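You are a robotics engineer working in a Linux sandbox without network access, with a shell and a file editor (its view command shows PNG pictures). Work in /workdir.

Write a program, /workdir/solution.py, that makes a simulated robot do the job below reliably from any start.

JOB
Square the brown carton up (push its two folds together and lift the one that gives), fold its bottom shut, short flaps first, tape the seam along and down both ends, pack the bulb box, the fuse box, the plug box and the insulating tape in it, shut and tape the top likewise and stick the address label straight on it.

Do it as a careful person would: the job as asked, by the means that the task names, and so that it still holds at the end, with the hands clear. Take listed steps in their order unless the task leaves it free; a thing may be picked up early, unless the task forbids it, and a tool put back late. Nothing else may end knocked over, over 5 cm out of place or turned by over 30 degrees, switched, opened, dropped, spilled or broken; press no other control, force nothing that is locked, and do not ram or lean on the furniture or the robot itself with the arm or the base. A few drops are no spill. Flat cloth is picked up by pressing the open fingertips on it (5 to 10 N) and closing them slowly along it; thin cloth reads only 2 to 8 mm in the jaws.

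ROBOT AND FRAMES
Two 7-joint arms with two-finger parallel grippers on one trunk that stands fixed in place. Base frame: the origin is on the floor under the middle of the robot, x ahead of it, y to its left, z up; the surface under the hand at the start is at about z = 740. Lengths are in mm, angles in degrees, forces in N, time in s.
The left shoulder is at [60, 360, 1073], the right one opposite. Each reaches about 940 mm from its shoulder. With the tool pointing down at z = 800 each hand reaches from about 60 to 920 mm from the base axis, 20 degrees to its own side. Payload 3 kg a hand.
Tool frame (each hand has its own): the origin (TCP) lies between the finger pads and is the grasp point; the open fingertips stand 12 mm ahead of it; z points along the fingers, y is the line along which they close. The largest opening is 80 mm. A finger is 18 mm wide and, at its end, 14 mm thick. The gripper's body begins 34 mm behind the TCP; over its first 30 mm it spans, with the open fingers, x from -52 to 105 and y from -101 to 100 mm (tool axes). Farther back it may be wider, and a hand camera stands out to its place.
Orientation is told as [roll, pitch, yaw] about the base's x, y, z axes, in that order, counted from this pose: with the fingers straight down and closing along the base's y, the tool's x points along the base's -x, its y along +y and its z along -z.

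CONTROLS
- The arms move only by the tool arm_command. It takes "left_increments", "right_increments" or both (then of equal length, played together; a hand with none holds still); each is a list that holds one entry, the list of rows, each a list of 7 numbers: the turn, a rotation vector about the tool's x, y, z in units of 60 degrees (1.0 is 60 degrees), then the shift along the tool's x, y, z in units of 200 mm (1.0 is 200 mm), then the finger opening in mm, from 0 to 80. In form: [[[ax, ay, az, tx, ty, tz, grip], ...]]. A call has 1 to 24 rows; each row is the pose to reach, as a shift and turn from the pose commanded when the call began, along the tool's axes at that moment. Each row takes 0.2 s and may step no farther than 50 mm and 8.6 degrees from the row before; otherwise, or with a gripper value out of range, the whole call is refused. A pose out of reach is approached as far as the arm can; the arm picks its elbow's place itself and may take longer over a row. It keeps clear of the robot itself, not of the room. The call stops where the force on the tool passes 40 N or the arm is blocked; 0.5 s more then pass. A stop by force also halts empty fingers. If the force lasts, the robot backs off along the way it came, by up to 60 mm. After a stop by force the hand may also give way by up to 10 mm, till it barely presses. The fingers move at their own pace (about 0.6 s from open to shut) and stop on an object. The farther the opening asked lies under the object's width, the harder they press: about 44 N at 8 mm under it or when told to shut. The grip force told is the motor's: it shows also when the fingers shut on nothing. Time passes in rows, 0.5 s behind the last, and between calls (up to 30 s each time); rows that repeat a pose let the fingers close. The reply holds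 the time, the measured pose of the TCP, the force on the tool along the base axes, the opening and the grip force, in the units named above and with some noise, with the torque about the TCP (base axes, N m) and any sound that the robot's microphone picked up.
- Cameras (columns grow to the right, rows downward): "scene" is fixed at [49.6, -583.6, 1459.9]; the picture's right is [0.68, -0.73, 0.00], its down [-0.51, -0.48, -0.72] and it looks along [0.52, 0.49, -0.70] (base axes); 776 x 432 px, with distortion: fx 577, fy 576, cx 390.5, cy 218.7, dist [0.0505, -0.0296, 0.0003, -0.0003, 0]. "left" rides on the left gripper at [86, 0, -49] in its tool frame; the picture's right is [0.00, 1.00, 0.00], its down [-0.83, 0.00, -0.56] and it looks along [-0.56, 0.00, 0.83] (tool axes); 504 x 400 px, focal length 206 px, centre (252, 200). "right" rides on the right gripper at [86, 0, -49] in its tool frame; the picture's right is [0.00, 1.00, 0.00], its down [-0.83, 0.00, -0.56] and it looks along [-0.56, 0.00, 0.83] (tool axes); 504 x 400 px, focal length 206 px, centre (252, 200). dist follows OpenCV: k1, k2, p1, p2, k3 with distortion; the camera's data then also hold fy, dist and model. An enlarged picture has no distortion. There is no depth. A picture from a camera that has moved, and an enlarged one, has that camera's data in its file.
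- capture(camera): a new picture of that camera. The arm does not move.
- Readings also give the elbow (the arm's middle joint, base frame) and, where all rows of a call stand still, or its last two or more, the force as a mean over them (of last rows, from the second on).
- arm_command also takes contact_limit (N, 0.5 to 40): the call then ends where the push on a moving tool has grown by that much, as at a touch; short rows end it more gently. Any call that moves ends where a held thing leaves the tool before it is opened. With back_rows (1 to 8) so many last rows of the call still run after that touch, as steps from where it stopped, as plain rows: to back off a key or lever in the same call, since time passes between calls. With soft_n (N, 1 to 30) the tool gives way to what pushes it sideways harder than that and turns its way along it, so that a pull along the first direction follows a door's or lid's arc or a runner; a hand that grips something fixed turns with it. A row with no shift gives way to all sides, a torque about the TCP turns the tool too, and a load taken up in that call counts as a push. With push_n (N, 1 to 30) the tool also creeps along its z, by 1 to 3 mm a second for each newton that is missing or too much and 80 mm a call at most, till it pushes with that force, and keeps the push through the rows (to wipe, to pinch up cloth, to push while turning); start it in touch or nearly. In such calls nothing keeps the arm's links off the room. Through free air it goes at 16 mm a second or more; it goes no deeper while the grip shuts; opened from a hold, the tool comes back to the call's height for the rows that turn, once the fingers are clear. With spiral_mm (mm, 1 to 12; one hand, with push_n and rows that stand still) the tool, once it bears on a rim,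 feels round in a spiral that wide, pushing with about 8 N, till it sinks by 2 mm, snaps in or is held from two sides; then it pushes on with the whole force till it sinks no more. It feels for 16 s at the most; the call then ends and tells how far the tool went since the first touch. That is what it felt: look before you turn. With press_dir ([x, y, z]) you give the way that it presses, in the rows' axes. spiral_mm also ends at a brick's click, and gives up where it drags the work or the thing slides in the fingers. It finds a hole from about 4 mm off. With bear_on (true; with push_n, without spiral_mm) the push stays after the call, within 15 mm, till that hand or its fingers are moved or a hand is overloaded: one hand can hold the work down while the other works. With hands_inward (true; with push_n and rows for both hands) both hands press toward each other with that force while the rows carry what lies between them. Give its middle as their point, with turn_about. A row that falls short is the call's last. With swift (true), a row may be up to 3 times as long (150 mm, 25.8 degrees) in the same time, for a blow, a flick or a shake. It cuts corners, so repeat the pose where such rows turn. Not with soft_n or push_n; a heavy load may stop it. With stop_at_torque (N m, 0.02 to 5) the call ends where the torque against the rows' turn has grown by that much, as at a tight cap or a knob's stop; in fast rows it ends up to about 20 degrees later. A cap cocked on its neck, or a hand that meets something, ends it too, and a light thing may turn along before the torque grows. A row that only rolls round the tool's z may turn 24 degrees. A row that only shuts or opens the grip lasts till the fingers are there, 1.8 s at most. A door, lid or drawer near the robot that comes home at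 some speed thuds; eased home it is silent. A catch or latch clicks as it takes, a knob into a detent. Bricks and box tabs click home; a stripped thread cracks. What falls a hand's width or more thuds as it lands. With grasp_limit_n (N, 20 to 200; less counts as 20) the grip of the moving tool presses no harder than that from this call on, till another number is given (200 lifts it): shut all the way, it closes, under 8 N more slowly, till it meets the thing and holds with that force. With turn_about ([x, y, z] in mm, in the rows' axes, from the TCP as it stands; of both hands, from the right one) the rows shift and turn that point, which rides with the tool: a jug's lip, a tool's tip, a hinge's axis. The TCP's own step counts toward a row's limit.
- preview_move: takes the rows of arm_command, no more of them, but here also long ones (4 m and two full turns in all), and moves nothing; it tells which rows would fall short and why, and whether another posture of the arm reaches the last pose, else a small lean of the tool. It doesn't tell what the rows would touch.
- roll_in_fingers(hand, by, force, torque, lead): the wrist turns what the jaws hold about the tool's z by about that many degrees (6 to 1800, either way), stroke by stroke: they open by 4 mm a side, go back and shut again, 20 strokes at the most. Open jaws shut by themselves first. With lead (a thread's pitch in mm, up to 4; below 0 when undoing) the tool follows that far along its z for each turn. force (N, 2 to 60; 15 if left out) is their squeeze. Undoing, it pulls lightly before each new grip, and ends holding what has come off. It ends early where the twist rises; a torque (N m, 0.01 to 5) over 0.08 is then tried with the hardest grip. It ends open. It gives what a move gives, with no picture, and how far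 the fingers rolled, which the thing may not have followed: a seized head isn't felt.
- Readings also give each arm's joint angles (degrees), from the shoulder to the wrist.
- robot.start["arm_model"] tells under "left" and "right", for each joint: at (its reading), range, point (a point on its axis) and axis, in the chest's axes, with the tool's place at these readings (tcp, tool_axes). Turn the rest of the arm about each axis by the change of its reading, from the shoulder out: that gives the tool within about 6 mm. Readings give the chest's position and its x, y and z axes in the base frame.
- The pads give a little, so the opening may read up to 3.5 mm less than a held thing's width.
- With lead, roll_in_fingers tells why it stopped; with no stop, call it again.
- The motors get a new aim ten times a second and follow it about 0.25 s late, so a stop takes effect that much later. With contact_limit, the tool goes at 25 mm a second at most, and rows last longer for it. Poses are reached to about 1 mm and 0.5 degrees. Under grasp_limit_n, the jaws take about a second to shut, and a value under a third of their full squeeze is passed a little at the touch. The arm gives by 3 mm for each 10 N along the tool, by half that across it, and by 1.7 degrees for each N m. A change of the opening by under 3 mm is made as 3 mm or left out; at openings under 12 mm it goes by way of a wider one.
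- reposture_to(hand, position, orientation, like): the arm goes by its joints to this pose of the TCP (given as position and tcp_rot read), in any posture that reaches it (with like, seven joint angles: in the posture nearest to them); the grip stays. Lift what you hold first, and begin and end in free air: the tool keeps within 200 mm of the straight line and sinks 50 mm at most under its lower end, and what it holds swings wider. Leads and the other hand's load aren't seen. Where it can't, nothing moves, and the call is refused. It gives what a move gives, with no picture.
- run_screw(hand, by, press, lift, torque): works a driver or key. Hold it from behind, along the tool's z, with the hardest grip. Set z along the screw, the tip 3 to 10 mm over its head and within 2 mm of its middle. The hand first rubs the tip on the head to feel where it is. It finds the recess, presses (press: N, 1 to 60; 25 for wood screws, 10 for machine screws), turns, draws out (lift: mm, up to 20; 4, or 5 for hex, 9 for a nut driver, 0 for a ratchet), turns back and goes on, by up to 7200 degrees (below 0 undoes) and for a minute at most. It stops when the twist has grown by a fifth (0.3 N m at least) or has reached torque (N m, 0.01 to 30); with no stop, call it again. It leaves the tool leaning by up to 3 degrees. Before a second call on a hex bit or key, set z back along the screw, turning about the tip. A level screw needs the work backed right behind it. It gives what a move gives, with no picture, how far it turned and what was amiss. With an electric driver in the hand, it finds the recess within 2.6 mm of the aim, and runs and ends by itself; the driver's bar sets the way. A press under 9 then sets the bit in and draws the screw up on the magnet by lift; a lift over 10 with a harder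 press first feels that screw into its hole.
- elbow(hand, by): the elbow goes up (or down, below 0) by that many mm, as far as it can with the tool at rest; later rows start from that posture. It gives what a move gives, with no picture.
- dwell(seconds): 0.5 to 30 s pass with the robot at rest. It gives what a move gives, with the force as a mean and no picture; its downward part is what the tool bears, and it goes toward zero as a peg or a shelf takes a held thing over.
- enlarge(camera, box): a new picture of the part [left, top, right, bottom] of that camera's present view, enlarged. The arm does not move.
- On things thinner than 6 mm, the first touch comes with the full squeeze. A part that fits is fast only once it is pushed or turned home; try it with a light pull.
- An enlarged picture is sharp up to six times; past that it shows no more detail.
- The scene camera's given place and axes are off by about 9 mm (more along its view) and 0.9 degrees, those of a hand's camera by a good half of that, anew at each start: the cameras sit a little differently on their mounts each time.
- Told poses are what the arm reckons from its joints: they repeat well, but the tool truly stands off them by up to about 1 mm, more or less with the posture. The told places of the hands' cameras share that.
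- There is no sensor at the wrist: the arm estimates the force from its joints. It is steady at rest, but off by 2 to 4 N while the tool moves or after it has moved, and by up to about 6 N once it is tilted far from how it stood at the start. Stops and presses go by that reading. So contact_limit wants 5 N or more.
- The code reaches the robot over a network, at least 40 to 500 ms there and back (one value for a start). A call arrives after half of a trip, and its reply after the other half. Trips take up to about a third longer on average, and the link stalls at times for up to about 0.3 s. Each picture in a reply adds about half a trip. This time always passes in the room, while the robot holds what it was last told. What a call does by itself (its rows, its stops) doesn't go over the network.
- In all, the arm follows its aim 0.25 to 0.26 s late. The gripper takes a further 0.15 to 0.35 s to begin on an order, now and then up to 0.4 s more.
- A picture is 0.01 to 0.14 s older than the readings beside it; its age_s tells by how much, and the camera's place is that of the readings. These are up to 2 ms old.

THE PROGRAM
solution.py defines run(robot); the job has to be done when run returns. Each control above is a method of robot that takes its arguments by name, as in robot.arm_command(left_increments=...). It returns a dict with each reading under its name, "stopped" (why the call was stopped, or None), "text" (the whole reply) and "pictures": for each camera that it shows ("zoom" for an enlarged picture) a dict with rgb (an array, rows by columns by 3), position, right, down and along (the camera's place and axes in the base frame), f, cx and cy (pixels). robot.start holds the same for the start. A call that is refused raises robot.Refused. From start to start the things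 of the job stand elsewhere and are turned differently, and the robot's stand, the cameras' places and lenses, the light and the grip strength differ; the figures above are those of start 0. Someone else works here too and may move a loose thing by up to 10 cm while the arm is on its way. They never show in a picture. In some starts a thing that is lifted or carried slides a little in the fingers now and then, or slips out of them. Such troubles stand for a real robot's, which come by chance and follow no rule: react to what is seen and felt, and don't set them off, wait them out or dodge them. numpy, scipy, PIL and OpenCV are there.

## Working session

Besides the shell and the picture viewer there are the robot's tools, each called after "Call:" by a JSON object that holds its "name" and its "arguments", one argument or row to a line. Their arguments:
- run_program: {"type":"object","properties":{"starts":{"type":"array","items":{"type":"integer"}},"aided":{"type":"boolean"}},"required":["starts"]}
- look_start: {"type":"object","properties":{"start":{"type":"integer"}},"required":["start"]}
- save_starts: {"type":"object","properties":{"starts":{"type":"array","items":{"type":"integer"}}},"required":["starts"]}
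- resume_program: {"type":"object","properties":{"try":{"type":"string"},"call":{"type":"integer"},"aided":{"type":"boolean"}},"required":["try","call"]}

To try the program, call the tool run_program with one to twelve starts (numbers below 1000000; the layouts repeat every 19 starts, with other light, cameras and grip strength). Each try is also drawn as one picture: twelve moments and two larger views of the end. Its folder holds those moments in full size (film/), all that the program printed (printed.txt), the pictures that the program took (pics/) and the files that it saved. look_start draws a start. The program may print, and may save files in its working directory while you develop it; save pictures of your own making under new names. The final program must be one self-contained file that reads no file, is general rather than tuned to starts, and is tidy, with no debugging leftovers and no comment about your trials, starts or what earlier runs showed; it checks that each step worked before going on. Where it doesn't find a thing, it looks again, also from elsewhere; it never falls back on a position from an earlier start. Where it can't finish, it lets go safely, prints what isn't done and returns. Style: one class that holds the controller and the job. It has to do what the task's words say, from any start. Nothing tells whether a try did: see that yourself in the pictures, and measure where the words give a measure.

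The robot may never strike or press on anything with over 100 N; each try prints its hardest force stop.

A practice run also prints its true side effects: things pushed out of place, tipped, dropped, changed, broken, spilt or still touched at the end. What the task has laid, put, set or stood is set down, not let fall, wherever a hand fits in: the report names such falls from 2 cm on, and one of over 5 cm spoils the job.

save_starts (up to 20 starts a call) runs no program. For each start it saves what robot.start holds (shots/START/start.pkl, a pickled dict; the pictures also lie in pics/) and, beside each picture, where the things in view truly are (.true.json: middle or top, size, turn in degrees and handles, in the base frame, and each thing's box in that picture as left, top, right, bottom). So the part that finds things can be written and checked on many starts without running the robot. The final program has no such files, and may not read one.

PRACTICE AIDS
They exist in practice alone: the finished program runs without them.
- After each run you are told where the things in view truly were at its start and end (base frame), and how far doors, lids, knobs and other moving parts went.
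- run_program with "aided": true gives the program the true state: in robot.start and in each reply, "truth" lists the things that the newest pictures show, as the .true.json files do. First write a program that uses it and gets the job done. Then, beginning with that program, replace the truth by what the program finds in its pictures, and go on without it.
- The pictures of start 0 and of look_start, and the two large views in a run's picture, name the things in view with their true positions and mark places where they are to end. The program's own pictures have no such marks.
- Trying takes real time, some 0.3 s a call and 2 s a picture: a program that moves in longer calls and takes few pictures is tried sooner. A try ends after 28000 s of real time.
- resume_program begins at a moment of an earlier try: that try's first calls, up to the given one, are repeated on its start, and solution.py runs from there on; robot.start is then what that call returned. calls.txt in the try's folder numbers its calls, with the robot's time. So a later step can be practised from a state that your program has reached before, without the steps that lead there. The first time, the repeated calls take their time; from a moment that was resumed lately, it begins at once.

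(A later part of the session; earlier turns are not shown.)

```bash
cd /workdir; cat src/a_head.py src/b_motion.py
```

```text
"""Erects a flat carton, packs it, tapes it and labels it, with two arms.

Lengths are in mm, angles in degrees.  A pose is (position, axes, finger opening).  A place is
(x, y, yaw) on the table.  A solid is (centre, axes, half sizes, colour, number of sides).
"""
import functools
import itertools
import re

import cv2
import numpy as np
from scipy.spatial.transform import Rotation

TABLE = 740.0
AHEAD, LEFT, UP = np.eye(3)
ORIGIN = np.zeros(3)
FINGERS_DOWN = np.diag([-1.0, 1.0, -1.0])
HANDS = ('left', 'right')
SIDE = {'left': 1, 'right': -1}

# The hand camera in the tool frame: its place, and its right, down and along as columns.
CAMERA_AT = np.array([86.0, 0.0, -49.0])
CAMERA_AXES = np.array([[0.0, -0.8269, -0.5623], [1.0, 0.0, 0.0], [0.0, -0.5623, 0.8269]])

# Mean and spread of log(red / green) and log(blue / green).
COLOURS = {
    'kraft': (0.21, -0.40, 0.11, 0.14), 'wood': (0.60, -0.60, 0.14, 0.35),
    'white': (0.01, -0.07, 0.08, 0.08), 'slate': (-0.12, 0.10, 0.14, 0.16),
    'yellow': (0.15, -1.05, 0.12, 0.35), 'red': (0.88, -0.15, 0.35, 0.13),
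    'blue': (-0.45, 0.40, 0.22, 0.18), 'green': (-0.62, -0.60, 0.30, 0.25),
    'orange': (0.43, -0.85, 0.10, 0.25),
}

# The carton: inner half sizes, card thickness, half heights of the walls, lengths of the flaps.
HALF_LENGTH, HALF_WIDTH, CARD = 110.0, 75.0, 3.5
LONG_WALL, SHORT_WALL, LONG_FLAP, SHORT_FLAP = 50.5, 46.5, 75.0, 77.0
MIDDLE_LEVEL = {'lying': TABLE + HALF_WIDTH + CARD, 'inverted': TABLE + LONG_WALL + LONG_FLAP,
                'on end': TABLE + HALF_LENGTH + CARD, 'upright': TABLE + LONG_WALL + CARD / 2}
OPEN, SPREAD, SPRUNG, SHUT = (0, 0, 0, 0), (-52, 0, -52, 0), (51, 90, 51, 90), (90, 90, 90, 90)

# Size and colour of what is packed.
GOODS = {
    'bulb box': ((85, 40, 40), 'yellow'), 'fuse box': ((66, 42, 24), 'red'),
    'plug box': ((60, 52, 40), 'blue'), 'insulating tape': ((54, 54, 19), 'green'),
}
# Where each goes in the carton: how far left of its middle, on what, and how long it may lie across.
SLOTS = {'bulb box': (-29, None, 85), 'fuse box': (-32, 'bulb box', 66),
         'plug box': (45, None, 54), 'insulating tape': (42, 'plug box', 54)}
LABEL_LEVEL, LABEL_ASIDE = TABLE + 75, 36.0

# The tape gun, in the frame of a hand that comes square on its handle: its roller, and spheres (x, y, z, radius)
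# that fill it.  Its seat is how it lies in the jaws: shifted along x and z, and pitched.  It is taken at the
# pitch to which its weight would turn it.
GUN_SEAT = np.array([22.8, -7.0, 17.3])
ROLLER, ROLLER_RADIUS, HANDLE = np.array([-194.2, -36.5, 0.0]), 12.0, 22.0
ROLLER_OUT = HALF_LENGTH + CARD + ROLLER_RADIUS
GUN_SPHERES = np.array([(-91, 27, 0, 56), (-160, -15, 0, 28), (-188, -32, 0, 20), (45, 0, 0, 18), (88, 0, 0, 18)])

# A comfortable posture, the spread of the postures that are tried, and where an idle hand waits.
EASY_POSTURE = np.array([0.0, -10, 0, 125, 0, 65, -20])
POSTURE_SPREAD = np.array([45.0, 30, 45, 15, 85, 30, 70])
PARKED = {hand: (np.array([330.0, 560 * SIDE[hand], 1130]), FINGERS_DOWN, 80) for hand in HANDS}
ARM, UPPER_ARM, FOREARM, WRIST, WRIST_AND_HAND = np.s_[:11, :6, 6:13, 10:11, 11:]
TRUNK = (np.array([[0.0, 0, 900]]), np.array([150.0]))
NO_LOAD = np.zeros((0, 4))
NO_GO = 100


def vec(*values):
    return np.array(values, float)


def unit(v):
    return v / np.linalg.norm(v)


def sin(deg):
    return np.sin(np.radians(deg))


def cos(deg):
    return np.cos(np.radians(deg))


def wrap(deg, period=360):
    return (deg + period / 2) % period - period / 2


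def heading(deg):
    return vec(cos(deg), sin(deg), 0)


def about(axis, deg):
    return Rotation.from_rotvec(np.radians(deg) * np.asarray(axis, float)).as_matrix()


def yawed(deg):
    return np.array([[cos(deg), -sin(deg), 0], [sin(deg), cos(deg), 0], [0, 0, 1]])


def axes_from(z, y):
    return np.column_stack([np.cross(y, z), y, z])


def roll_pitch_yaw(turn):
    yaw = np.degrees(np.arctan2(turn[1, 0], turn[0, 0]))
    rest = yawed(-yaw) @ turn
    return np.r_[np.degrees(np.arctan2((-rest[1, 2], -rest[2, 0]), (rest[1, 1], rest[0, 0]))), yaw]


def angle_between(first, second):
    return np.degrees(np.arccos(np.clip((np.sum(first * second) - 1) / 2, -1, 1)))


def solid(centre, half, axes=np.eye(3), colour=None, sides=4):
    return vec(*centre), axes, vec(*half), colour, sides


def moved(solids, origin, axes):
    return [(origin + axes @ c, axes @ a, *rest) for c, a, *rest in solids]


def placed(solids, place):
    return moved(solids, vec(place[0], place[1], TABLE), yawed(place[2]))


def stacked(solids):
    return (np.array([s[i] for s in solids]) for i in range(3))


def carton_shape(stance, skew=0.0, flaps=OPEN):
    """The carton's panels over the origin.  The flaps (long, short, long, short) are the upper
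    ones, as angles from open toward shut.  Its length runs along x unless it stands on end."""
    width = HALF_WIDTH * vec(sin(skew), cos(skew), 0)
    length = vec(HALF_LENGTH, 0, 0)
    corners = [-length - width, length - width, length + width, width - length]
    lower = 90 if stance in ('on end', 'upright') else 0
    panels = []
    for i in range(4):
        start, end = corners[i], corners[(i + 1) % 4]
        along, half = unit(end - start), np.linalg.norm(end - start) / 2
        inward = np.cross(UP, along)
        middle = (start + end) / 2 - inward * CARD / 2
        hinge, flap = (SHORT_WALL, SHORT_FLAP) if i % 2 else (LONG_WALL, LONG_FLAP)
        panels.append(solid(middle, (half, CARD / 2, hinge), axes_from(UP, inward), 'kraft'))
        for way, angle in ((1, flaps[i]), (-1, lower)):
            tip = way * UP * cos(angle) + inward * sin(angle)
            panels.append(solid(middle + way * hinge * UP + tip * flap / 2, (half - 2, CARD / 2, flap / 2),
                                axes_from(tip, np.cross(tip, along)), 'kraft'))
    if stance == 'lying':
        return moved(panels, UP * (width[1] + CARD), about(AHEAD, 90))
    return moved(panels, UP * (MIDDLE_LEVEL[stance] - TABLE), about(LEFT, -90 if stance == 'on end' else 0))


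def goods_shape(name, size):
    return [solid(UP * size[2] / 2, vec(*size) / 2, colour=GOODS[name][1], sides=24 if 'tape' in name else 4)]


def gun_shape(roll=0):
    """The tape gun, from a spot on its handle.  It lies on its plate, or is rolled by 180 or by 90 either way."""
    nose = solid((175, -22 * cos(roll), 29), (34, 24, 29))
    if roll == 0:
        return [solid((-33, 0, 29), (64, 9, 15), colour='red'),
                solid((90, 24.5, 27.5), (53, 53, 25), colour='orange', sides=24),
                solid((90, 24.5, 52.8), (38, 38, 0.2), colour='red', sides=24), nose]
    if roll == 180:
        return [solid((-42, 0, 21), (55, 9, 15), colour='red'),
                solid((90, -24.5, 26), (53, 53, 25), colour='orange', sides=24), solid((80, -10, 54), (67, 33, 1)), nose]
    slope = about(LEFT, -7.3 if roll > 0 else -20)
    return moved([solid((64, 0, 11), (64, 15, 9), colour='red'),
                  solid((187, 0, 11 + 24.5 * sin(roll)), (53, 53, 25), about(AHEAD, 90), 'orange', 24),
                  solid((272, 0, 11 - 22 * sin(roll)), (34, 29, 24))], -97 * AHEAD, slope)


def held_gun_shape(seat):
    """The tape gun in the tool frame."""
    axes = about(LEFT, seat[2]) @ FINGERS_DOWN
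    return moved(gun_shape(), vec(seat[0], 0, seat[1]) - 29 * axes[:, 2], axes)


def label_shape():
    """The label, its length along x, and the feeder under it."""
    return [solid((0, 0, LABEL_LEVEL - TABLE), (57, 38, 0.2), colour='white'),
            solid((26, 0, 37), (59, 60, 37))]


def ways_to_lie(name):
    """How a loose thing can lie, the usual way first: a size with the height last, or the gun's roll."""
    if name not in GOODS:
        return [0, 180, 90, -90] if name == 'tape gun' else [None]
    size = GOODS[name][0]
    others = {other for other in itertools.permutations(size) if other[0] >= other[1]} - {size}
    return [size] + sorted(others) * name.endswith('box')


def leaflet_shape():
    """The standing leaflet, from the middle of its foot; it leans toward x."""
    lean = about(LEFT, 28.5)
    return [solid(lean @ vec(1, 0, 151), (1, 210.5, 151), lean, 'white')]


# What stands beside and behind the leaflet is kept clear of as a whole.
BACK_OF_DESK = [solid((260, 610, 160), (300, 400, 160)), solid((290, -610, 45), (300, 400, 45)),
                solid((330, 0, 400), (100, 1000, 400))]


def prism(sides):
    """Corners, and normals of the side faces, of a prism of half size one."""
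    turns = np.arange(sides) * 360 / sides
    radius = 2 ** 0.5 if sides == 4 else 1
    corners = radius * np.column_stack([cos(turns - 180 / sides), sin(turns - 180 / sides)])
    return corners, np.column_stack([cos(turns), sin(turns)])


def ray_depths(eye, points, solids):
    """Where the ray to each point enters each solid, as a share of the way; inf where it misses."""
    centres, axes, halves = stacked(solids)
    halves = halves * np.array([[1, 1, 1] if s[4] == 4 else [0.85, 0.85, 1] for s in solids])
    origin = np.einsum('sji,sj->si', axes, eye - centres)
    way = np.einsum('sji,nj->nsi', axes, points - eye) + 1e-9
    one, two = (-halves - origin) / way, (halves - origin) / way
    enter, leave = np.minimum(one, two).max(-1), np.maximum(one, two).min(-1)
    return np.where((enter < leave) & (leave > 0), enter, np.inf)


def gaps(points, solids):
    """Distance of each point from the nearest solid."""
    least = np.full(points.shape[:-1], np.inf)
    for centre, axes, half, _, sides in solids:
        local = (points - centre) @ axes
        out = np.abs(local) - half
        if sides > 4:
            out = np.stack([np.hypot(local[..., 0], local[..., 1]) - half[0], out[..., 2]], -1)
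        outside = np.maximum(out, 0)
        least = np.minimum(least, np.sqrt((outside * outside).sum(-1)) + np.minimum(out.max(-1), 0))
    return least


def corners_of(solids):
    signs = np.array(list(itertools.product((-1, 1), repeat=3)))
    return np.vstack([centre + signs * half @ axes.T for centre, axes, half, _, _ in solids])


def bounds(solids):
    low, high = corners_of(solids).min(0), corners_of(solids).max(0)
    return solid((low + high) / 2, (high - low) / 2)


def hand_spheres(opening):
    """Spheres (x, y, z, radius) that fill the hand, its camera and its wrist, in the tool frame."""
    spheres = [(-42, 0, -62, 22), (92, 0, -66, 21), (55, 0, -82, 10), (0, 0, -130, 48), (0, 0, -185, 52),
               (0, 0, -240, 52)]
    spheres += [(0, y, z, 21) for y in np.linspace(-84, 84, 7) for z in (-55, -82)]
    for k in (-1, 1):
        spheres += [(0, k * (opening / 2 + 5), 3, 10), (0, k * (opening / 2 + 14), -22, 12),
                    (0, k * 92, -46, 15), (0, k * 70, -130, 26)]
    return np.array(spheres)


def hand_points(opening):
    """Points on the edges of the hand's body, its block, its camera and its fingers, in the tool frame."""
    boxes = [((-20, -104, -100), (20, 104, -34)), ((-55, -17, -80), (-31, 17, -44)), ((74, -14, -82), (111, 14, -49)),
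             ((-44, -30, -200), (44, 30, -110))]
    for k in (-1, 1):
        boxes += [((-9, k * opening / 2, -8), (9, k * (opening / 2 + 13), 12)),
                  ((-10, k * opening / 2, -34), (10, k * (opening / 2 + 24), -22))]
    return np.array([point for low, high in boxes for point in itertools.product(
        *(np.linspace(a, b, int(abs(b - a) / 25) + 2) for a, b in zip(low, high)))])


def penalty(value, good, bad):
    """Nothing while a value is on the good side, 10 at the bad mark, and very much beyond that."""
    share = np.maximum((good - value) / (good - bad), 0)
    return 10 * np.minimum(share, 3) ** 2 + 100 * (share > 1)


def rows_between(start, leg, step, turn):
    """Steps of the hands from their poses through those of a leg, all hands in time."""
    paths = {hand: leg[hand] for hand in HANDS if hand in leg}
    rows, last = {hand: [] for hand in paths}, dict(start)
    for i in range(max(len(path) for path in paths.values())):
        goals = {hand: path[min(i, len(path) - 1)] for hand, path in paths.items()}
        count = int(max(max(np.linalg.norm(goal[0] - last[hand][0]) / step,
                            angle_between(goal[1], last[hand][1]) / turn) for hand, goal in goals.items()) + 0.999)
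        for hand, (position, axes, opening) in goals.items():
            swing = Rotation.from_matrix(last[hand][1].T @ axes).as_rotvec()
            rows[hand] += [(last[hand][0] + share * (position - last[hand][0]),
                            last[hand][1] @ Rotation.from_rotvec(share * swing).as_matrix(), opening)
                           for share in np.linspace(0, 1, max(count, 1) + 1)[1:]]
        last.update(goals)
    return rows


def increment(start, pose):
    """A row of arm_command."""
    turn = np.degrees(Rotation.from_matrix(start[1].T @ pose[1]).as_rotvec())
    return np.r_[turn / 60, (pose[0] - start[0]) @ start[1] / 200, pose[2]].tolist()


def pose_at(pose, place):
    """A pose that was laid out round the origin, for a place."""
    return vec(place[0], place[1], 0) + yawed(place[2]) @ pose[0], yawed(place[2]) @ pose[1], pose[2]


def at_place(legs, place):
    return [{key: [pose_at(pose, place) for pose in value] if key in HANDS else value for key, value in leg.items()}
            for leg in legs]


def touching(point, axes, spot, opening):
    """The pose that brings a spot of the tool frame to a point."""
    return point - axes @ spot, axes, opening


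def shifted(pose, shift, opening=None):
    return pose[0] + shift, pose[1], pose[2] if opening is None else opening


def leaning(hand, lean):
    """Fingers down and closing along y, with the hand leaning out to its own side."""
    return about(AHEAD, -SIDE[hand] * lean) @ FINGERS_DOWN


def both(pose_of, rows, **pace):
    """A leg in which both hands go through pose_of(hand, *row)."""
    return dict({hand: [pose_of(hand, *row) for row in rows] for hand in HANDS}, **pace)


class Packer:
    """The controller of both arms and their cameras, and the job."""

    def __init__(self, robot):
        self.robot = robot
        self.now = robot.start
        self.rng = np.random.default_rng(1)
        self.chains = {hand: self.chain_of(robot.start, hand) for hand in HANDS}
        self.aim = {hand: (*self.pose(hand), min(self.opening(hand), 80)) for hand in HANDS}
        self.trail = []
        self.loads = {hand: NO_LOAD for hand in HANDS}
        self.held = None
        self.mounts = {hand: np.zeros(6) for hand in HANDS}
        self.lens = {hand: {key: robot.start['pictures'][hand][key] for key in ('f', 'cx', 'cy')} for hand in HANDS}
        self.things = {}
        self.places = {}
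        self.lies = {name: ways_to_lie(name)[0] for name in (*GOODS, 'tape gun')}
        self.desk = None
        self.stance, self.skew, self.flaps = 'lying', 88.0, np.zeros(4)
        self.seat, self.gun_home = GUN_SEAT, None
        self.strokes = self.strokes_seen = self.rips = 0
        self.packed, self.jumbled, self.packing_side = set(), False, 1
< truncated lines 351-447 >
...d) if self.now['stopped'] else (position, axes)
        self.aim = dict(self.aim, **{hand: (*reached, self.aim[hand][2])})
        self.trail = []
        if self.now['stopped']:
            raise RuntimeError(self.now['stopped'])

    def stage(self, legs, but=('carton',)):
        """Brings the hands to the first poses of the legs, in postures from which they can run them,
        clear of all things but the named ones.  An idle hand is parked."""
        postures = {}
        if legs:
            (cost,), (postures,) = self.rate(legs, [ORIGIN], 150, True, but)
            if cost >= NO_GO:
                raise RuntimeError('no posture of the arms fits')
        firsts = {hand: next((leg[hand][0] for leg in legs if hand in leg), PARKED[hand]) for hand in HANDS}
        goals = {hand: postures[hand] if hand in postures else self.parked(hand) for hand in HANDS}
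        for attempt in range(4):
            try:
                for hand, route in self.routes(goals, attempt):
                    for angles in route:
                        last = np.allclose(angles, goals[hand])
                        if np.abs(angles - self.angles(hand)).max() > 4 or (last and hand in postures):
                            self.reposture(hand, angles, firsts[hand] if last else None)
                return
            except self.robot.Refused:
                continue
        raise RuntimeError('no free way for the arms')

    def routes(self, goals, caution):
        """Routes for both arms, one after the other; with caution, by way of a parked arm and of detours."""
        start = {hand: self.angles(hand) for hand in HANDS}

        def gap(hand, angles, other):
            return self.gap_between(self.arm_spheres(hand, angles), self.arm_spheres(HANDS[hand == 'left'], other))

        needed = min(60, gap('left', goals['left'], goals['right']) - 5)
        plans = [[(first, start[first], goals[first], start[second]), (second, start[second], goals[second], goals[first])]
                 for first, second in (HANDS, HANDS[::-1]) if not caution]
        for first, second in (HANDS, HANDS[::-1])[::-1 if caution % 2 else 1]:
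            aside = self.parked(first)
            plans.append([(first, start[first], aside, start[second]), (second, start[second], goals[second], aside),
                          (first, aside, goals[first], goals[second])])
        for plan in plans:
            if all(gap(hand, goal, other) > needed for hand, _, goal, other in plan):
                routes = [(move[0], self.route(*move, caution > 1)) for move in plan]
                if all(route for _, route in routes):
                    return routes
        raise RuntimeError('no free way for the arms')

    def perform(self, legs, but=('carton',)):
        self.stage(legs, but)
        self.play(legs)

    # ------------------------------------------------------------------ planning

    @staticmethod
    def chain_of(start, hand):
        model, chest, origin = start['arm_model'][hand], np.array(start['chest axes']), vec(*start['chest position'])
        axes = np.array([unit(axis @ chest) for axis in np.array(model['axis'])])
        crosses = np.array([np.cross(np.eye(3), axis) for axis in axes])
        return {'at': vec(*model['at']), 'axes': axes, 'points': origin + np.array(model['point']) @ chest,
                'crosses': crosses, 'squares': crosses @ crosses, 'range': np.array(model['range']).T,
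                'tcp': origin + vec(*model['tcp']) @ chest, 'tool': (np.array(model['tool_axes']) @ chest).T}

    def forward(self, hand, angles):
        """For many postures: the tool's position and axes, and each joint's axis and a point on it."""
        chain = self.chains[hand]
        change = (angles - chain['at'])[..., None, None]
        turns = np.eye(3) + sin(change) * chain['crosses'] + (1 - cos(change)) * chain['squares']
        turn, shift = np.tile(np.eye(3), (len(angles), 1, 1)), 0
        axes, points = [], []
        for i in range(7):
            axes.append(turn @ chain['axes'][i])
            points.append(turn @ chain['points'][i] + shift)
            turn = turn @ turns[:, i]
            shift = points[-1] - turn @ chain['points'][i]
        return turn @ chain['tcp'] + shift, turn @ chain['tool'], np.stack(axes, 1), np.stack(points, 1)

    def toward(self, hand, angles, positions, frames):
        """One least-change step of many postures toward their poses, and how far off they were."""
        tcp, tool, axes, points = self.forward(hand, angles)
        turn = frames @ tool.transpose(0, 2, 1)
        swing = (turn[:, [2, 0, 1], [1, 2, 0]] - turn[:, [1, 2, 0], [2, 0, 1]]) / 2
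        size = np.linalg.norm(swing, axis=1, keepdims=True) + 1e-9
        swing *= np.arctan2(size, (np.trace(turn, axis1=1, axis2=2)[:, None] - 1) / 2) / size
        error = np.hstack([(positions - tcp) / 300, swing])
        slopes = np.concatenate([np.cross(axes, tcp[:, None] - points) / 300, axes], 2)
        change = (slopes @ np.linalg.solve(slopes.transpose(0, 2, 1) @ slopes + 1e-4 * np.eye(6), error[..., None]))
        change = np.degrees(change[..., 0])
        change /= np.maximum(np.abs(change).max(1, keepdims=True) / 30, 1)
        return angles + change, 300 * np.linalg.norm(error, axis=1)

    def arm_spheres(self, hand, angles):
        """Centres and radii of spheres that fill the arm from its base out, the hand and its load."""
        tcp, tool, axes, joints = self.forward(hand, angles.reshape(-1, 7))
        shoulder, bend, elbow, wrist = (joints[:, i] for i in (0, 2, 3, 5))
        links = [shoulder - 240 * UP, shoulder - 120 * UP, shoulder - 76 * axes[:, 1], shoulder + 76 * axes[:, 1],
                 (shoulder + bend) / 2, bend, elbow - 50 * axes[:, 3], elbow + 50 * axes[:, 3]]
        links += [wrist + share * (elbow - wrist) for share in (0.65, 0.3, 0)]
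        links += [wrist + 0.15 * (elbow - wrist) + 75 * axes[:, 5], wrist + 82 * axes[:, 5]]
        spheres = np.vstack([hand_spheres(60), self.loads[hand]])
        centres = np.concatenate([np.stack(links, 1), tcp[:, None] + spheres[:, :3] @ tool.transpose(0, 2, 1)], 1)
        radii = np.r_[72, 72, 72, 72, 70, 70, 60, 60, 60, 58, 64, 50, 50, spheres[:, 3]]
        return centres.reshape(angles.shape[:-1] + (-1, 3)), radii

    @staticmethod
    def part_of(spheres, part):
        return spheres[0][..., part, :], spheres[1][part]

    def own_gap(self, spheres):
        return np.minimum(self.gap_between(self.part_of(spheres, UPPER_ARM), self.part_of(spheres, WRIST_AND_HAND)),
                          self.gap_between(self.part_of(spheres, WRIST), TRUNK))

    @staticmethod
    def gap_between(one, other):
        """Least gap between two sets of spheres, each (centres, radii)."""
        squares = ((one[0] ** 2).sum(-1)[..., None] + (other[0] ** 2).sum(-1)[..., None, :]
                   - 2 * one[0] @ np.swapaxes(other[0], -1, -2))
        return (np.sqrt(np.maximum(squares, 0)) - one[1][:, None] - other[1]).min((-1, -2))

    def obstacles(self, *but):
        return [part for name, solids in self.things.items() if name not in but for part in solids]

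    def postures_for(self, hand, positions, frames, tries, but):
        """Postures from which the arm follows each of many paths.  Gives for each its path's number,
        its cost, and the joint angles on the way."""
        low, high = self.chains[hand]['range']
        seeds = EASY_POSTURE + POSTURE_SPREAD * np.random.default_rng(2).normal(size=(tries, 7))
        seeds[:2] = self.angles(hand), EASY_POSTURE
        owners = np.repeat(np.arange(positions.shape[1]), tries)
        angles = np.tile(seeds, (positions.shape[1], 1))
        for _ in range(16):
            angles, off = self.toward(hand, np.clip(angles, low + 8, high - 8), positions[0, owners], frames[0, owners])
        found = np.flatnonzero(off < 2)
        found = found[np.unique(np.column_stack([owners, angles // 12])[found], axis=0, return_index=True)[1]]
        owners, way, worst = owners[found], [angles[found]], np.zeros(len(found))
        for position, frame in zip(positions[1:], frames[1:]):
            angles, _ = self.toward(hand, way[-1], position[owners], frame[owners])
            angles, off = self.toward(hand, angles, position[owners], frame[owners])
            way.append(angles)
            worst = np.maximum(worst, off)
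        way = np.array(way)
        costs = (penalty(np.minimum(way - low - vec(0, 0, 0, 12, 0, 0, 0), high - way).min((0, 2)), 18, 2)
                 + penalty(np.abs(np.diff(way, axis=0, prepend=way[:1])).max((0, 2)), 20, 40) + NO_GO * (worst > 20)
                 + 0.3 * (((way - EASY_POSTURE) / POSTURE_SPREAD) ** 2).mean(0).sum(1))
        fit = costs < NO_GO
        owners, costs, way = owners[fit], costs[fit], way[:, fit]
        if len(owners):
            spheres = self.arm_spheres(hand, way[::2])
            centres, radii = self.part_of(spheres, FOREARM)
            room = np.minimum(gaps(centres, self.obstacles(*but)), centres[..., 2] - TABLE) - radii
            costs += penalty(room.min((0, 2)), 45, 5) + penalty(self.own_gap(spheres).min(0), 55, 12)
        return owners, costs, way

    def rate(self, legs, places, tries=16, from_here=False, but=('carton',)):
        """What it costs to run the legs at each of the places, and the best postures to begin from."""
        if len(places) > 40:
            parts = [self.rate(legs, places[i:i + 40], tries, from_here, but) for i in range(0, len(places), 40)]
            return np.concatenate([costs for costs, _ in parts]), [start for _, starts in parts for start in starts]
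        rows = {hand: [next(leg[hand][0] for leg in legs if hand in leg)]
                for hand in HANDS if any(hand in leg for leg in legs)}
        for leg in legs:
            start = {hand: path[-1] for hand, path in rows.items()}
            steps = rows_between(start, {hand: leg.get(hand, [start[hand]]) for hand in rows}, 15, 4)
            count = len(next(iter(steps.values())))
            for i in range(count):
                apart = max(max(np.linalg.norm(steps[hand][i][0] - path[-1][0]) / 45,
                                angle_between(steps[hand][i][1], path[-1][1]) / 10) for hand, path in rows.items())
                if apart > (1 if i < count - 1 else 0.2):
                    for hand, path in rows.items():
                        path.append(steps[hand][i])
        turns = np.array([yawed(place[2]) for place in places])
        costs, paths = np.zeros(len(places)), {}
        for hand, path in rows.items():
            positions = np.array([turns @ pose[0] for pose in path]) + np.asarray(places) * (1, 1, 0)
            paths[hand] = positions, np.array([turns @ pose[1] for pose in path])
            room = np.inf
            for position, frame, pose in zip(*paths[hand], path):
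                spheres = np.vstack([hand_spheres(pose[2]), self.loads[hand]])
                centres = position[:, None] + spheres[:, :3] @ frame.transpose(0, 2, 1)
                room = np.minimum(room, (gaps(centres, self.obstacles(*but)) - spheres[:, 3]).min(1))
            costs += penalty(room, 25, 1)
        if len(rows) == 2:
            spheres = hand_spheres(80)
            left, right = (np.array([p + spheres[:, :3] @ a.T for p, a, _ in rows[hand]]) for hand in HANDS)
            costs += penalty(self.gap_between((left, spheres[:, 3]), (right, spheres[:, 3])).min(), 20, 0)
        clear = np.flatnonzero(costs < NO_GO)
        best = [None] * len(places)
        if not len(clear):
            return costs, best
        choices = {hand: self.postures_for(hand, p[:, clear], f[:, clear], tries, but) for hand, (p, f) in paths.items()}
        for number, index in enumerate(clear):
            options = {}
            for hand, (owners, cost, way) in choices.items():
                mine = np.flatnonzero(owners == number)
                cost = cost[mine] + from_here * 0.01 * np.abs(way[0, mine] - self.angles(hand)).max(1)
                order = cost.argsort()[:12 if from_here else 4]
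                options[hand] = cost[order], way[:, mine[order]]
            if min(len(cost) for cost, _ in options.values()) == 0:
                costs[index] += 3 * NO_GO
                continue
            total = next(iter(options.values()))[0]
            if len(options) == 2:
                left = self.arm_spheres('left', options['left'][1][::2, :, None])
                right = self.arm_spheres('right', options['right'][1][::2, None])
                gap = np.minimum(self.gap_between(self.part_of(left, ARM), right),
                                 self.gap_between(left, self.part_of(right, ARM))).min(0)
                total = options['left'][0][:, None] + options['right'][0] + penalty(gap, 90, 35)
            picks = np.unravel_index(total.argmin(), total.shape)
            costs[index] += total.min()
            best[index] = {hand: options[hand][1][0, pick] for hand, pick in zip(options, picks)}
        return costs, best

    def parked(self, hand):
        angles = EASY_POSTURE[None]
        for _ in range(12):
            angles, _ = self.toward(hand, angles, PARKED[hand][0][None], PARKED[hand][1][None])
        return angles[0]

    def route(self, hand, start, goal, other, detour):
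        """Postures, a short way apart, that lead to the goal clear of everything; None if there are none."""
        other = self.arm_spheres(HANDS[hand == 'left'], other)
        low, high = self.chains[hand]['range']

        def room(angles):
            spheres = self.arm_spheres(hand, angles)
            centres, radii = self.part_of(spheres, np.s_[FOREARM.start:])
            free = np.minimum(gaps(centres, self.obstacles()), centres[..., 2] - TABLE - 20) - radii
            return np.stack([free.min(-1), self.own_gap(spheres) - 15, self.gap_between(spheres, other) - 25], -1)

        needed = np.minimum(room(np.array([start, goal])).min(0) - 3, 35)
        vias = ((start + goal) / 2)[None]
        for spread in (0, 15, 30, 45)[detour:]:
            if spread:
                middles = np.where(self.rng.random((120, 1)) < 0.7, (start + goal) / 2, self.parked(hand))
                vias = np.clip(middles + spread * self.rng.normal(size=(120, 7)), low + 12, high - 12)
            shares = np.linspace(0, 1, 14)[:, None, None]
            ways = np.concatenate([start + shares * (vias - start), vias + shares * (goal - vias)])
            lengths = np.linalg.norm(vias - start, axis=1) + np.linalg.norm(goal - vias, axis=1)
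            lengths[(room(ways) < needed).any((0, 2))] = np.inf
            if np.isfinite(lengths.min()):
                stops = [start, vias[lengths.argmin()], goal] if spread else [start, goal]
                stride = 25 if len(self.loads[hand]) else 45
                return [angles for one, two in zip(stops, stops[1:])
                        for angles in np.linspace(one, two, int(np.abs(two - one).max() / stride) + 2)[1:]]
        return None
```

Call:
{"name": "resume_program", "arguments": {
  "try": "080_start19",
  "call": 187,
  "aided": true
}}

```text
start 19: the program ran to its end; ended at 496 s after 57 calls; force stops 0; side effects: none; picture: runs/082_start19/film.png
truly, at the start (base frame, mm): brown carton middle [550.0, -158.0, 742.0], turned -116.0 degrees; bulb box middle [347.0, 17.0, 760.0], turned -76.0 degrees; brown carton inside top [510.0, -139.0, 818.0], turned -116.0 degrees; fuse box middle [394.0, 146.0, 752.0], turned 150.0 degrees; plug box middle [441.0, 56.0, 760.0], turned 168.0 degrees; insulating tape middle [579.0, 14.0, 749.0], turned 107.0 degrees; address label middle [592.0, 142.0, 815.0], turned -101.0 degrees; label feeder middle [618.0, 137.0, 777.0], turned -101.0 degrees; brown carton back wall middle [484.0, -293.0, 751.0], turned to 178.0 degrees (shut 90.0, open 0.0); brown carton back top flap middle [564.0, -332.0, 751.0], turned to 0.0 degrees (shut 90.0, open 0.0); brown carton back bottom flap middle [404.0, -254.0, 751.0], turned to 0.0 degrees (shut 90.0, open 0.0); box file middle [863.0, 115.0, 890.0], turned -88.0 degrees; brown carton front top flap middle [630.0, -198.0, 742.0], turned to 0.0 degrees (shut 90.0, open 0.0); brown carton front bottom flap middle [470.0, -119.0,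 742.0], turned to 0.0 degrees (shut 90.0, open 0.0); brown carton left wall middle [566.0, -127.0, 748.0], turned to 2.0 degrees (shut 90.0, open 0.0); red tape gun middle [493.0, -525.0, 769.0], turned 7.0 degrees
truly, at the end (base frame, mm): brown carton middle [405.0, -154.0, 866.0], turned -140.0 degrees; bulb box middle [347.0, 17.0, 760.0], turned -76.0 degrees; plug box middle [441.0, 56.0, 760.0], turned 168.0 degrees; insulating tape middle [579.0, 14.0, 749.0], turned 107.0 degrees; address label middle [592.0, 142.0, 815.0], turned -101.0 degrees; brown carton right bottom flap middle [397.0, -262.0, 913.0], turned to 90.0 degrees (shut 90.0, open 0.0); brown carton right wall middle [367.0, -286.0, 866.0], turned to 88.3 degrees (shut 90.0, open 0.0); brown carton back bottom flap middle [481.0, -251.0, 940.0], turned to 52.7 degrees (shut 90.0, open 0.0); red tape gun middle [495.0, -524.0, 769.0], turned 8.0 degrees; brown carton back wall middle [501.0, -274.0, 866.0], turned to 91.7 degrees (shut 90.0, open 0.0); brown carton front bottom flap middle [424.0, -177.0, 941.0], turned to 51.9 degrees (shut 90.0, open 0.0); brown carton right top flap middle [367.0, -286.0, 782.0], turned to -0.0 degrees (shut 90.0, open 0.0)
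truly, parts that move: brown carton back wall turns from 90 (shut) to 0 (open) degrees: 178 at the start, 91.7 to 178 on the way, 91.7 at the end; brown carton back top flap turns from 90 (shut) to 0 (open) degrees: 0 at the start, 0 to 1.2 on the way, 1.2 at the end; brown carton back bottom flap turns from 90 (shut) to 0 (open) degrees: 0 at the start, 0 to 52.7 on the way, 52.7 at the end; brown carton front top flap turns from 90 (shut) to 0 (open) degrees: 0 at the start, 0 to 0.6 on the way, 0.6 at the end; brown carton front bottom flap turns from 90 (shut) to 0 (open) degrees: 0 at the start, 0 to 51.9 on the way, 51.9 at the end; brown carton left wall turns from 90 (shut) to 0 (open) degrees: 2 at the start, 2 to 88.3 on the way, 88.3 at the end; brown carton right bottom flap turns from 90 (shut) to 0 (open) degrees: 90 at the start, 90 to 90 on the way, 90 at the end; brown carton left bottom flap turns from 90 (shut) to 0 (open) degrees: 90.4 at the start, 90.4 to 90.4 on the way, 90.4 at the end
```

```bash
cd /workdir; grep -a '^#' runs/082_start19/log.txt | cut -c1-220 | head -60; sed -n 1,30p src/b_motion.py >/dev/null; sed -n 1,118p src/b_motion.py
```

```text
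# home [442.9 -547.3 7.5]
# carton inverted [453.2 -215 -139.8] moved [0.1 0.1 0.1] err [0.2 -1 0.2] skew 1.7 [50 91 53 88] in0.85 W88/92/88 F52/90/53/90 z866.0 tilt90
# again tape gun
# again tape gun [371.4 -642.7 30 ] -90 tilt 90 q0.68 err [8 3.8 0 ] 
# RIGHT -90
# near tape gun 1.2 [371.9 -643.8 30.3] err [8.5 2.7 0.3] q0.52
# again tape gun
# again tape gun [403.7 -718.5 12.8] 0 tilt 0 q0.75 err [0.2 1.4 -0.2] 
# near tape gun 3.2 [406.6 -717.2 12.8] err [3.1 2.7 -0.2] q0.43
# near tape gun 3.4 [446.3 -547.1 7.7] err [3.3 2.4 -0.3] q0.40
# RESULT [3.4 0.2 0.1] 0 None
    def __init__(self, robot):
        self.robot = robot
        self.now = robot.start
        self.rng = np.random.default_rng(1)
        self.chains = {hand: self.chain_of(robot.start, hand) for hand in HANDS}
        self.aim = {hand: (*self.pose(hand), min(self.opening(hand), 80)) for hand in HANDS}
        self.trail = []
        self.loads = {hand: NO_LOAD for hand in HANDS}
        self.held = None
        self.mounts = {hand: np.zeros(6) for hand in HANDS}
        self.lens = {hand: {key: robot.start['pictures'][hand][key] for key in ('f', 'cx', 'cy')} for hand in HANDS}
        self.things = {}
        self.places = {}
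        self.lies = {name: ways_to_lie(name)[0] for name in (*GOODS, 'tape gun')}
        self.desk = None
        self.stance, self.skew, self.flaps = 'lying', 88.0, np.zeros(4)
        self.seat, self.gun_home = GUN_SEAT, None
        self.strokes = self.strokes_seen = self.rips = 0
        self.packed, self.jumbled, self.packing_side = set(), False, 1
        self.label_taken = False

    # ------------------------------------------------------------------ moving

    def pose(self, hand):
        turn = Rotation.from_euler('xyz', self.now[hand + '_tcp_rot'], degrees=True)
        return vec(*self.now[hand + '_position']), turn.as_matrix() @ FINGERS_DOWN

    def angles(self, hand):
        return vec(*self.now[hand + '_joint angles'])

    def opening(self, hand):
        return self.now[hand + '_gripper_width']

    def move(self, step=30, turn=7, hold=0, wait=0, options=None, **paths):
        """Runs one leg: the hands through their poses, then rows at rest.  False if it was cut short."""
        paths = rows_between(self.aim, paths, step, turn)
        rows = [dict(self.aim, **dict(zip(paths, poses))) for poses in zip(*paths.values())]
        rows += rows[-1:] * hold
        for first in range(0, len(rows), 24):
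            batch = rows[first:first + 24]
            increments = {hand + '_increments': [[increment(self.aim[hand], row[hand]) for row in batch]]
                          for hand in paths}
            self.now = self.robot.arm_command(**increments, **(options or {}))
            self.rips += len(re.findall(r'\brip\b', self.now['text']))
            if self.now['stopped'] or 'out of reach' in self.now['text']:
                last = np.argmin([sum(np.linalg.norm(row[hand][0] - self.pose(hand)[0]) for hand in paths)
                                  for row in batch])
                self.trail += [self.aim] + batch[:last]
                self.aim = dict(self.aim, **{hand: (*self.pose(hand), batch[last][hand][2]) for hand in paths})
                return False
            self.trail += [self.aim] + batch[:-1]
            self.aim = batch[-1]
        if wait:
            self.now = self.robot.dwell(seconds=wait)
        return True

    def play(self, legs):
        """Runs the legs.  If the last of several is out of reach, each hand goes as far as it can."""
        for leg in legs:
            if self.move(**leg):
                continue
            if self.now['stopped'] or leg is legs[0] or leg is not legs[-1]:
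                raise RuntimeError(self.now['stopped'] or 'a pose is out of reach')
            for hand in leg.keys() & HANDS:
                if not self.move(**{hand: leg[hand]}):
                    self.move(**{hand: [shifted(self.aim[hand], 80 * UP)]})

    def grip(self, hand, opening, **options):
        self.play([{hand: [shifted(self.aim[hand], 0, opening)], 'hold': 4, 'options': options}])

    def lower(self, hand, pose, limit, step=8):
        """Moves to a pose unless something is in the way.  The joints' friction can feign a touch, so one counts
        only if it is felt again at the same spot."""
        for again in range(5):
            before = self.aim[hand][0]
            if self.move(step=step, hold=2, options={'contact_limit': limit + 3 * bool(again)}, **{hand: [pose]}):
                return True
            if again and np.linalg.norm(self.aim[hand][0] - before) < 4:
                break
            step = 3
        return False

    def feel(self, hand, poses, felt):
        """Steps through the poses till felt(change of the force, change of the opening).  Gives that pose's number."""
        force, opening = vec(*self.now[hand + '_force']), self.opening(hand)
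        for number, pose in enumerate(poses):
            self.play([{hand: [pose], 'step': 3, 'hold': 2}])
            if felt(self.now[hand + '_force'] - force, self.opening(hand) - opening):
                return number
        raise RuntimeError('the hand feels nothing where it should')

    def retrace(self):
        """Takes the hands back along the way they came since they were staged."""
        for _, rows in itertools.groupby(self.trail[::-1], lambda row: [row[hand][2] for hand in HANDS]):
            rows = list(rows)
            self.move(hold=3, **{hand: [shifted(self.aim[hand], 0, rows[0][hand][2])] for hand in HANDS})
            if not self.move(**{hand: [row[hand] for row in rows] for hand in HANDS}):
                self.rise()
                break
        self.trail = []

    def rise(self):
        """Takes the hands a little off the carton and straight up."""
        for hand in HANDS[::-1]:
            pose = self.aim[hand]
            if (pose[0][2] + hand_spheres(80)[:, :3] @ pose[1][2]).min() < 1040:
                away = 15 * unit((pose[0] - self.places['carton']) * (1, 1, 0))
                self.move(step=10, **{hand: [shifted(pose, away), shifted(pose, away + 150 * UP)]})
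        self.trail = []

    def reposture(self, hand, angles, pose=None):
        position, axes = pose[:2] if pose else (part[0] for part in self.forward(hand, angles[None])[:2])
        turn = roll_pitch_yaw(axes @ FINGERS_DOWN)
        self.now = self.robot.reposture_to(hand=hand, position=position.tolist(), orientation=turn.tolist(),
                                           like=angles.tolist())
        reached = self.pose(hand) if self.now['stopped'] else (position, axes)
        self.aim = dict(self.aim, **{hand: (*reached, self.aim[hand][2])})
        self.trail = []
```

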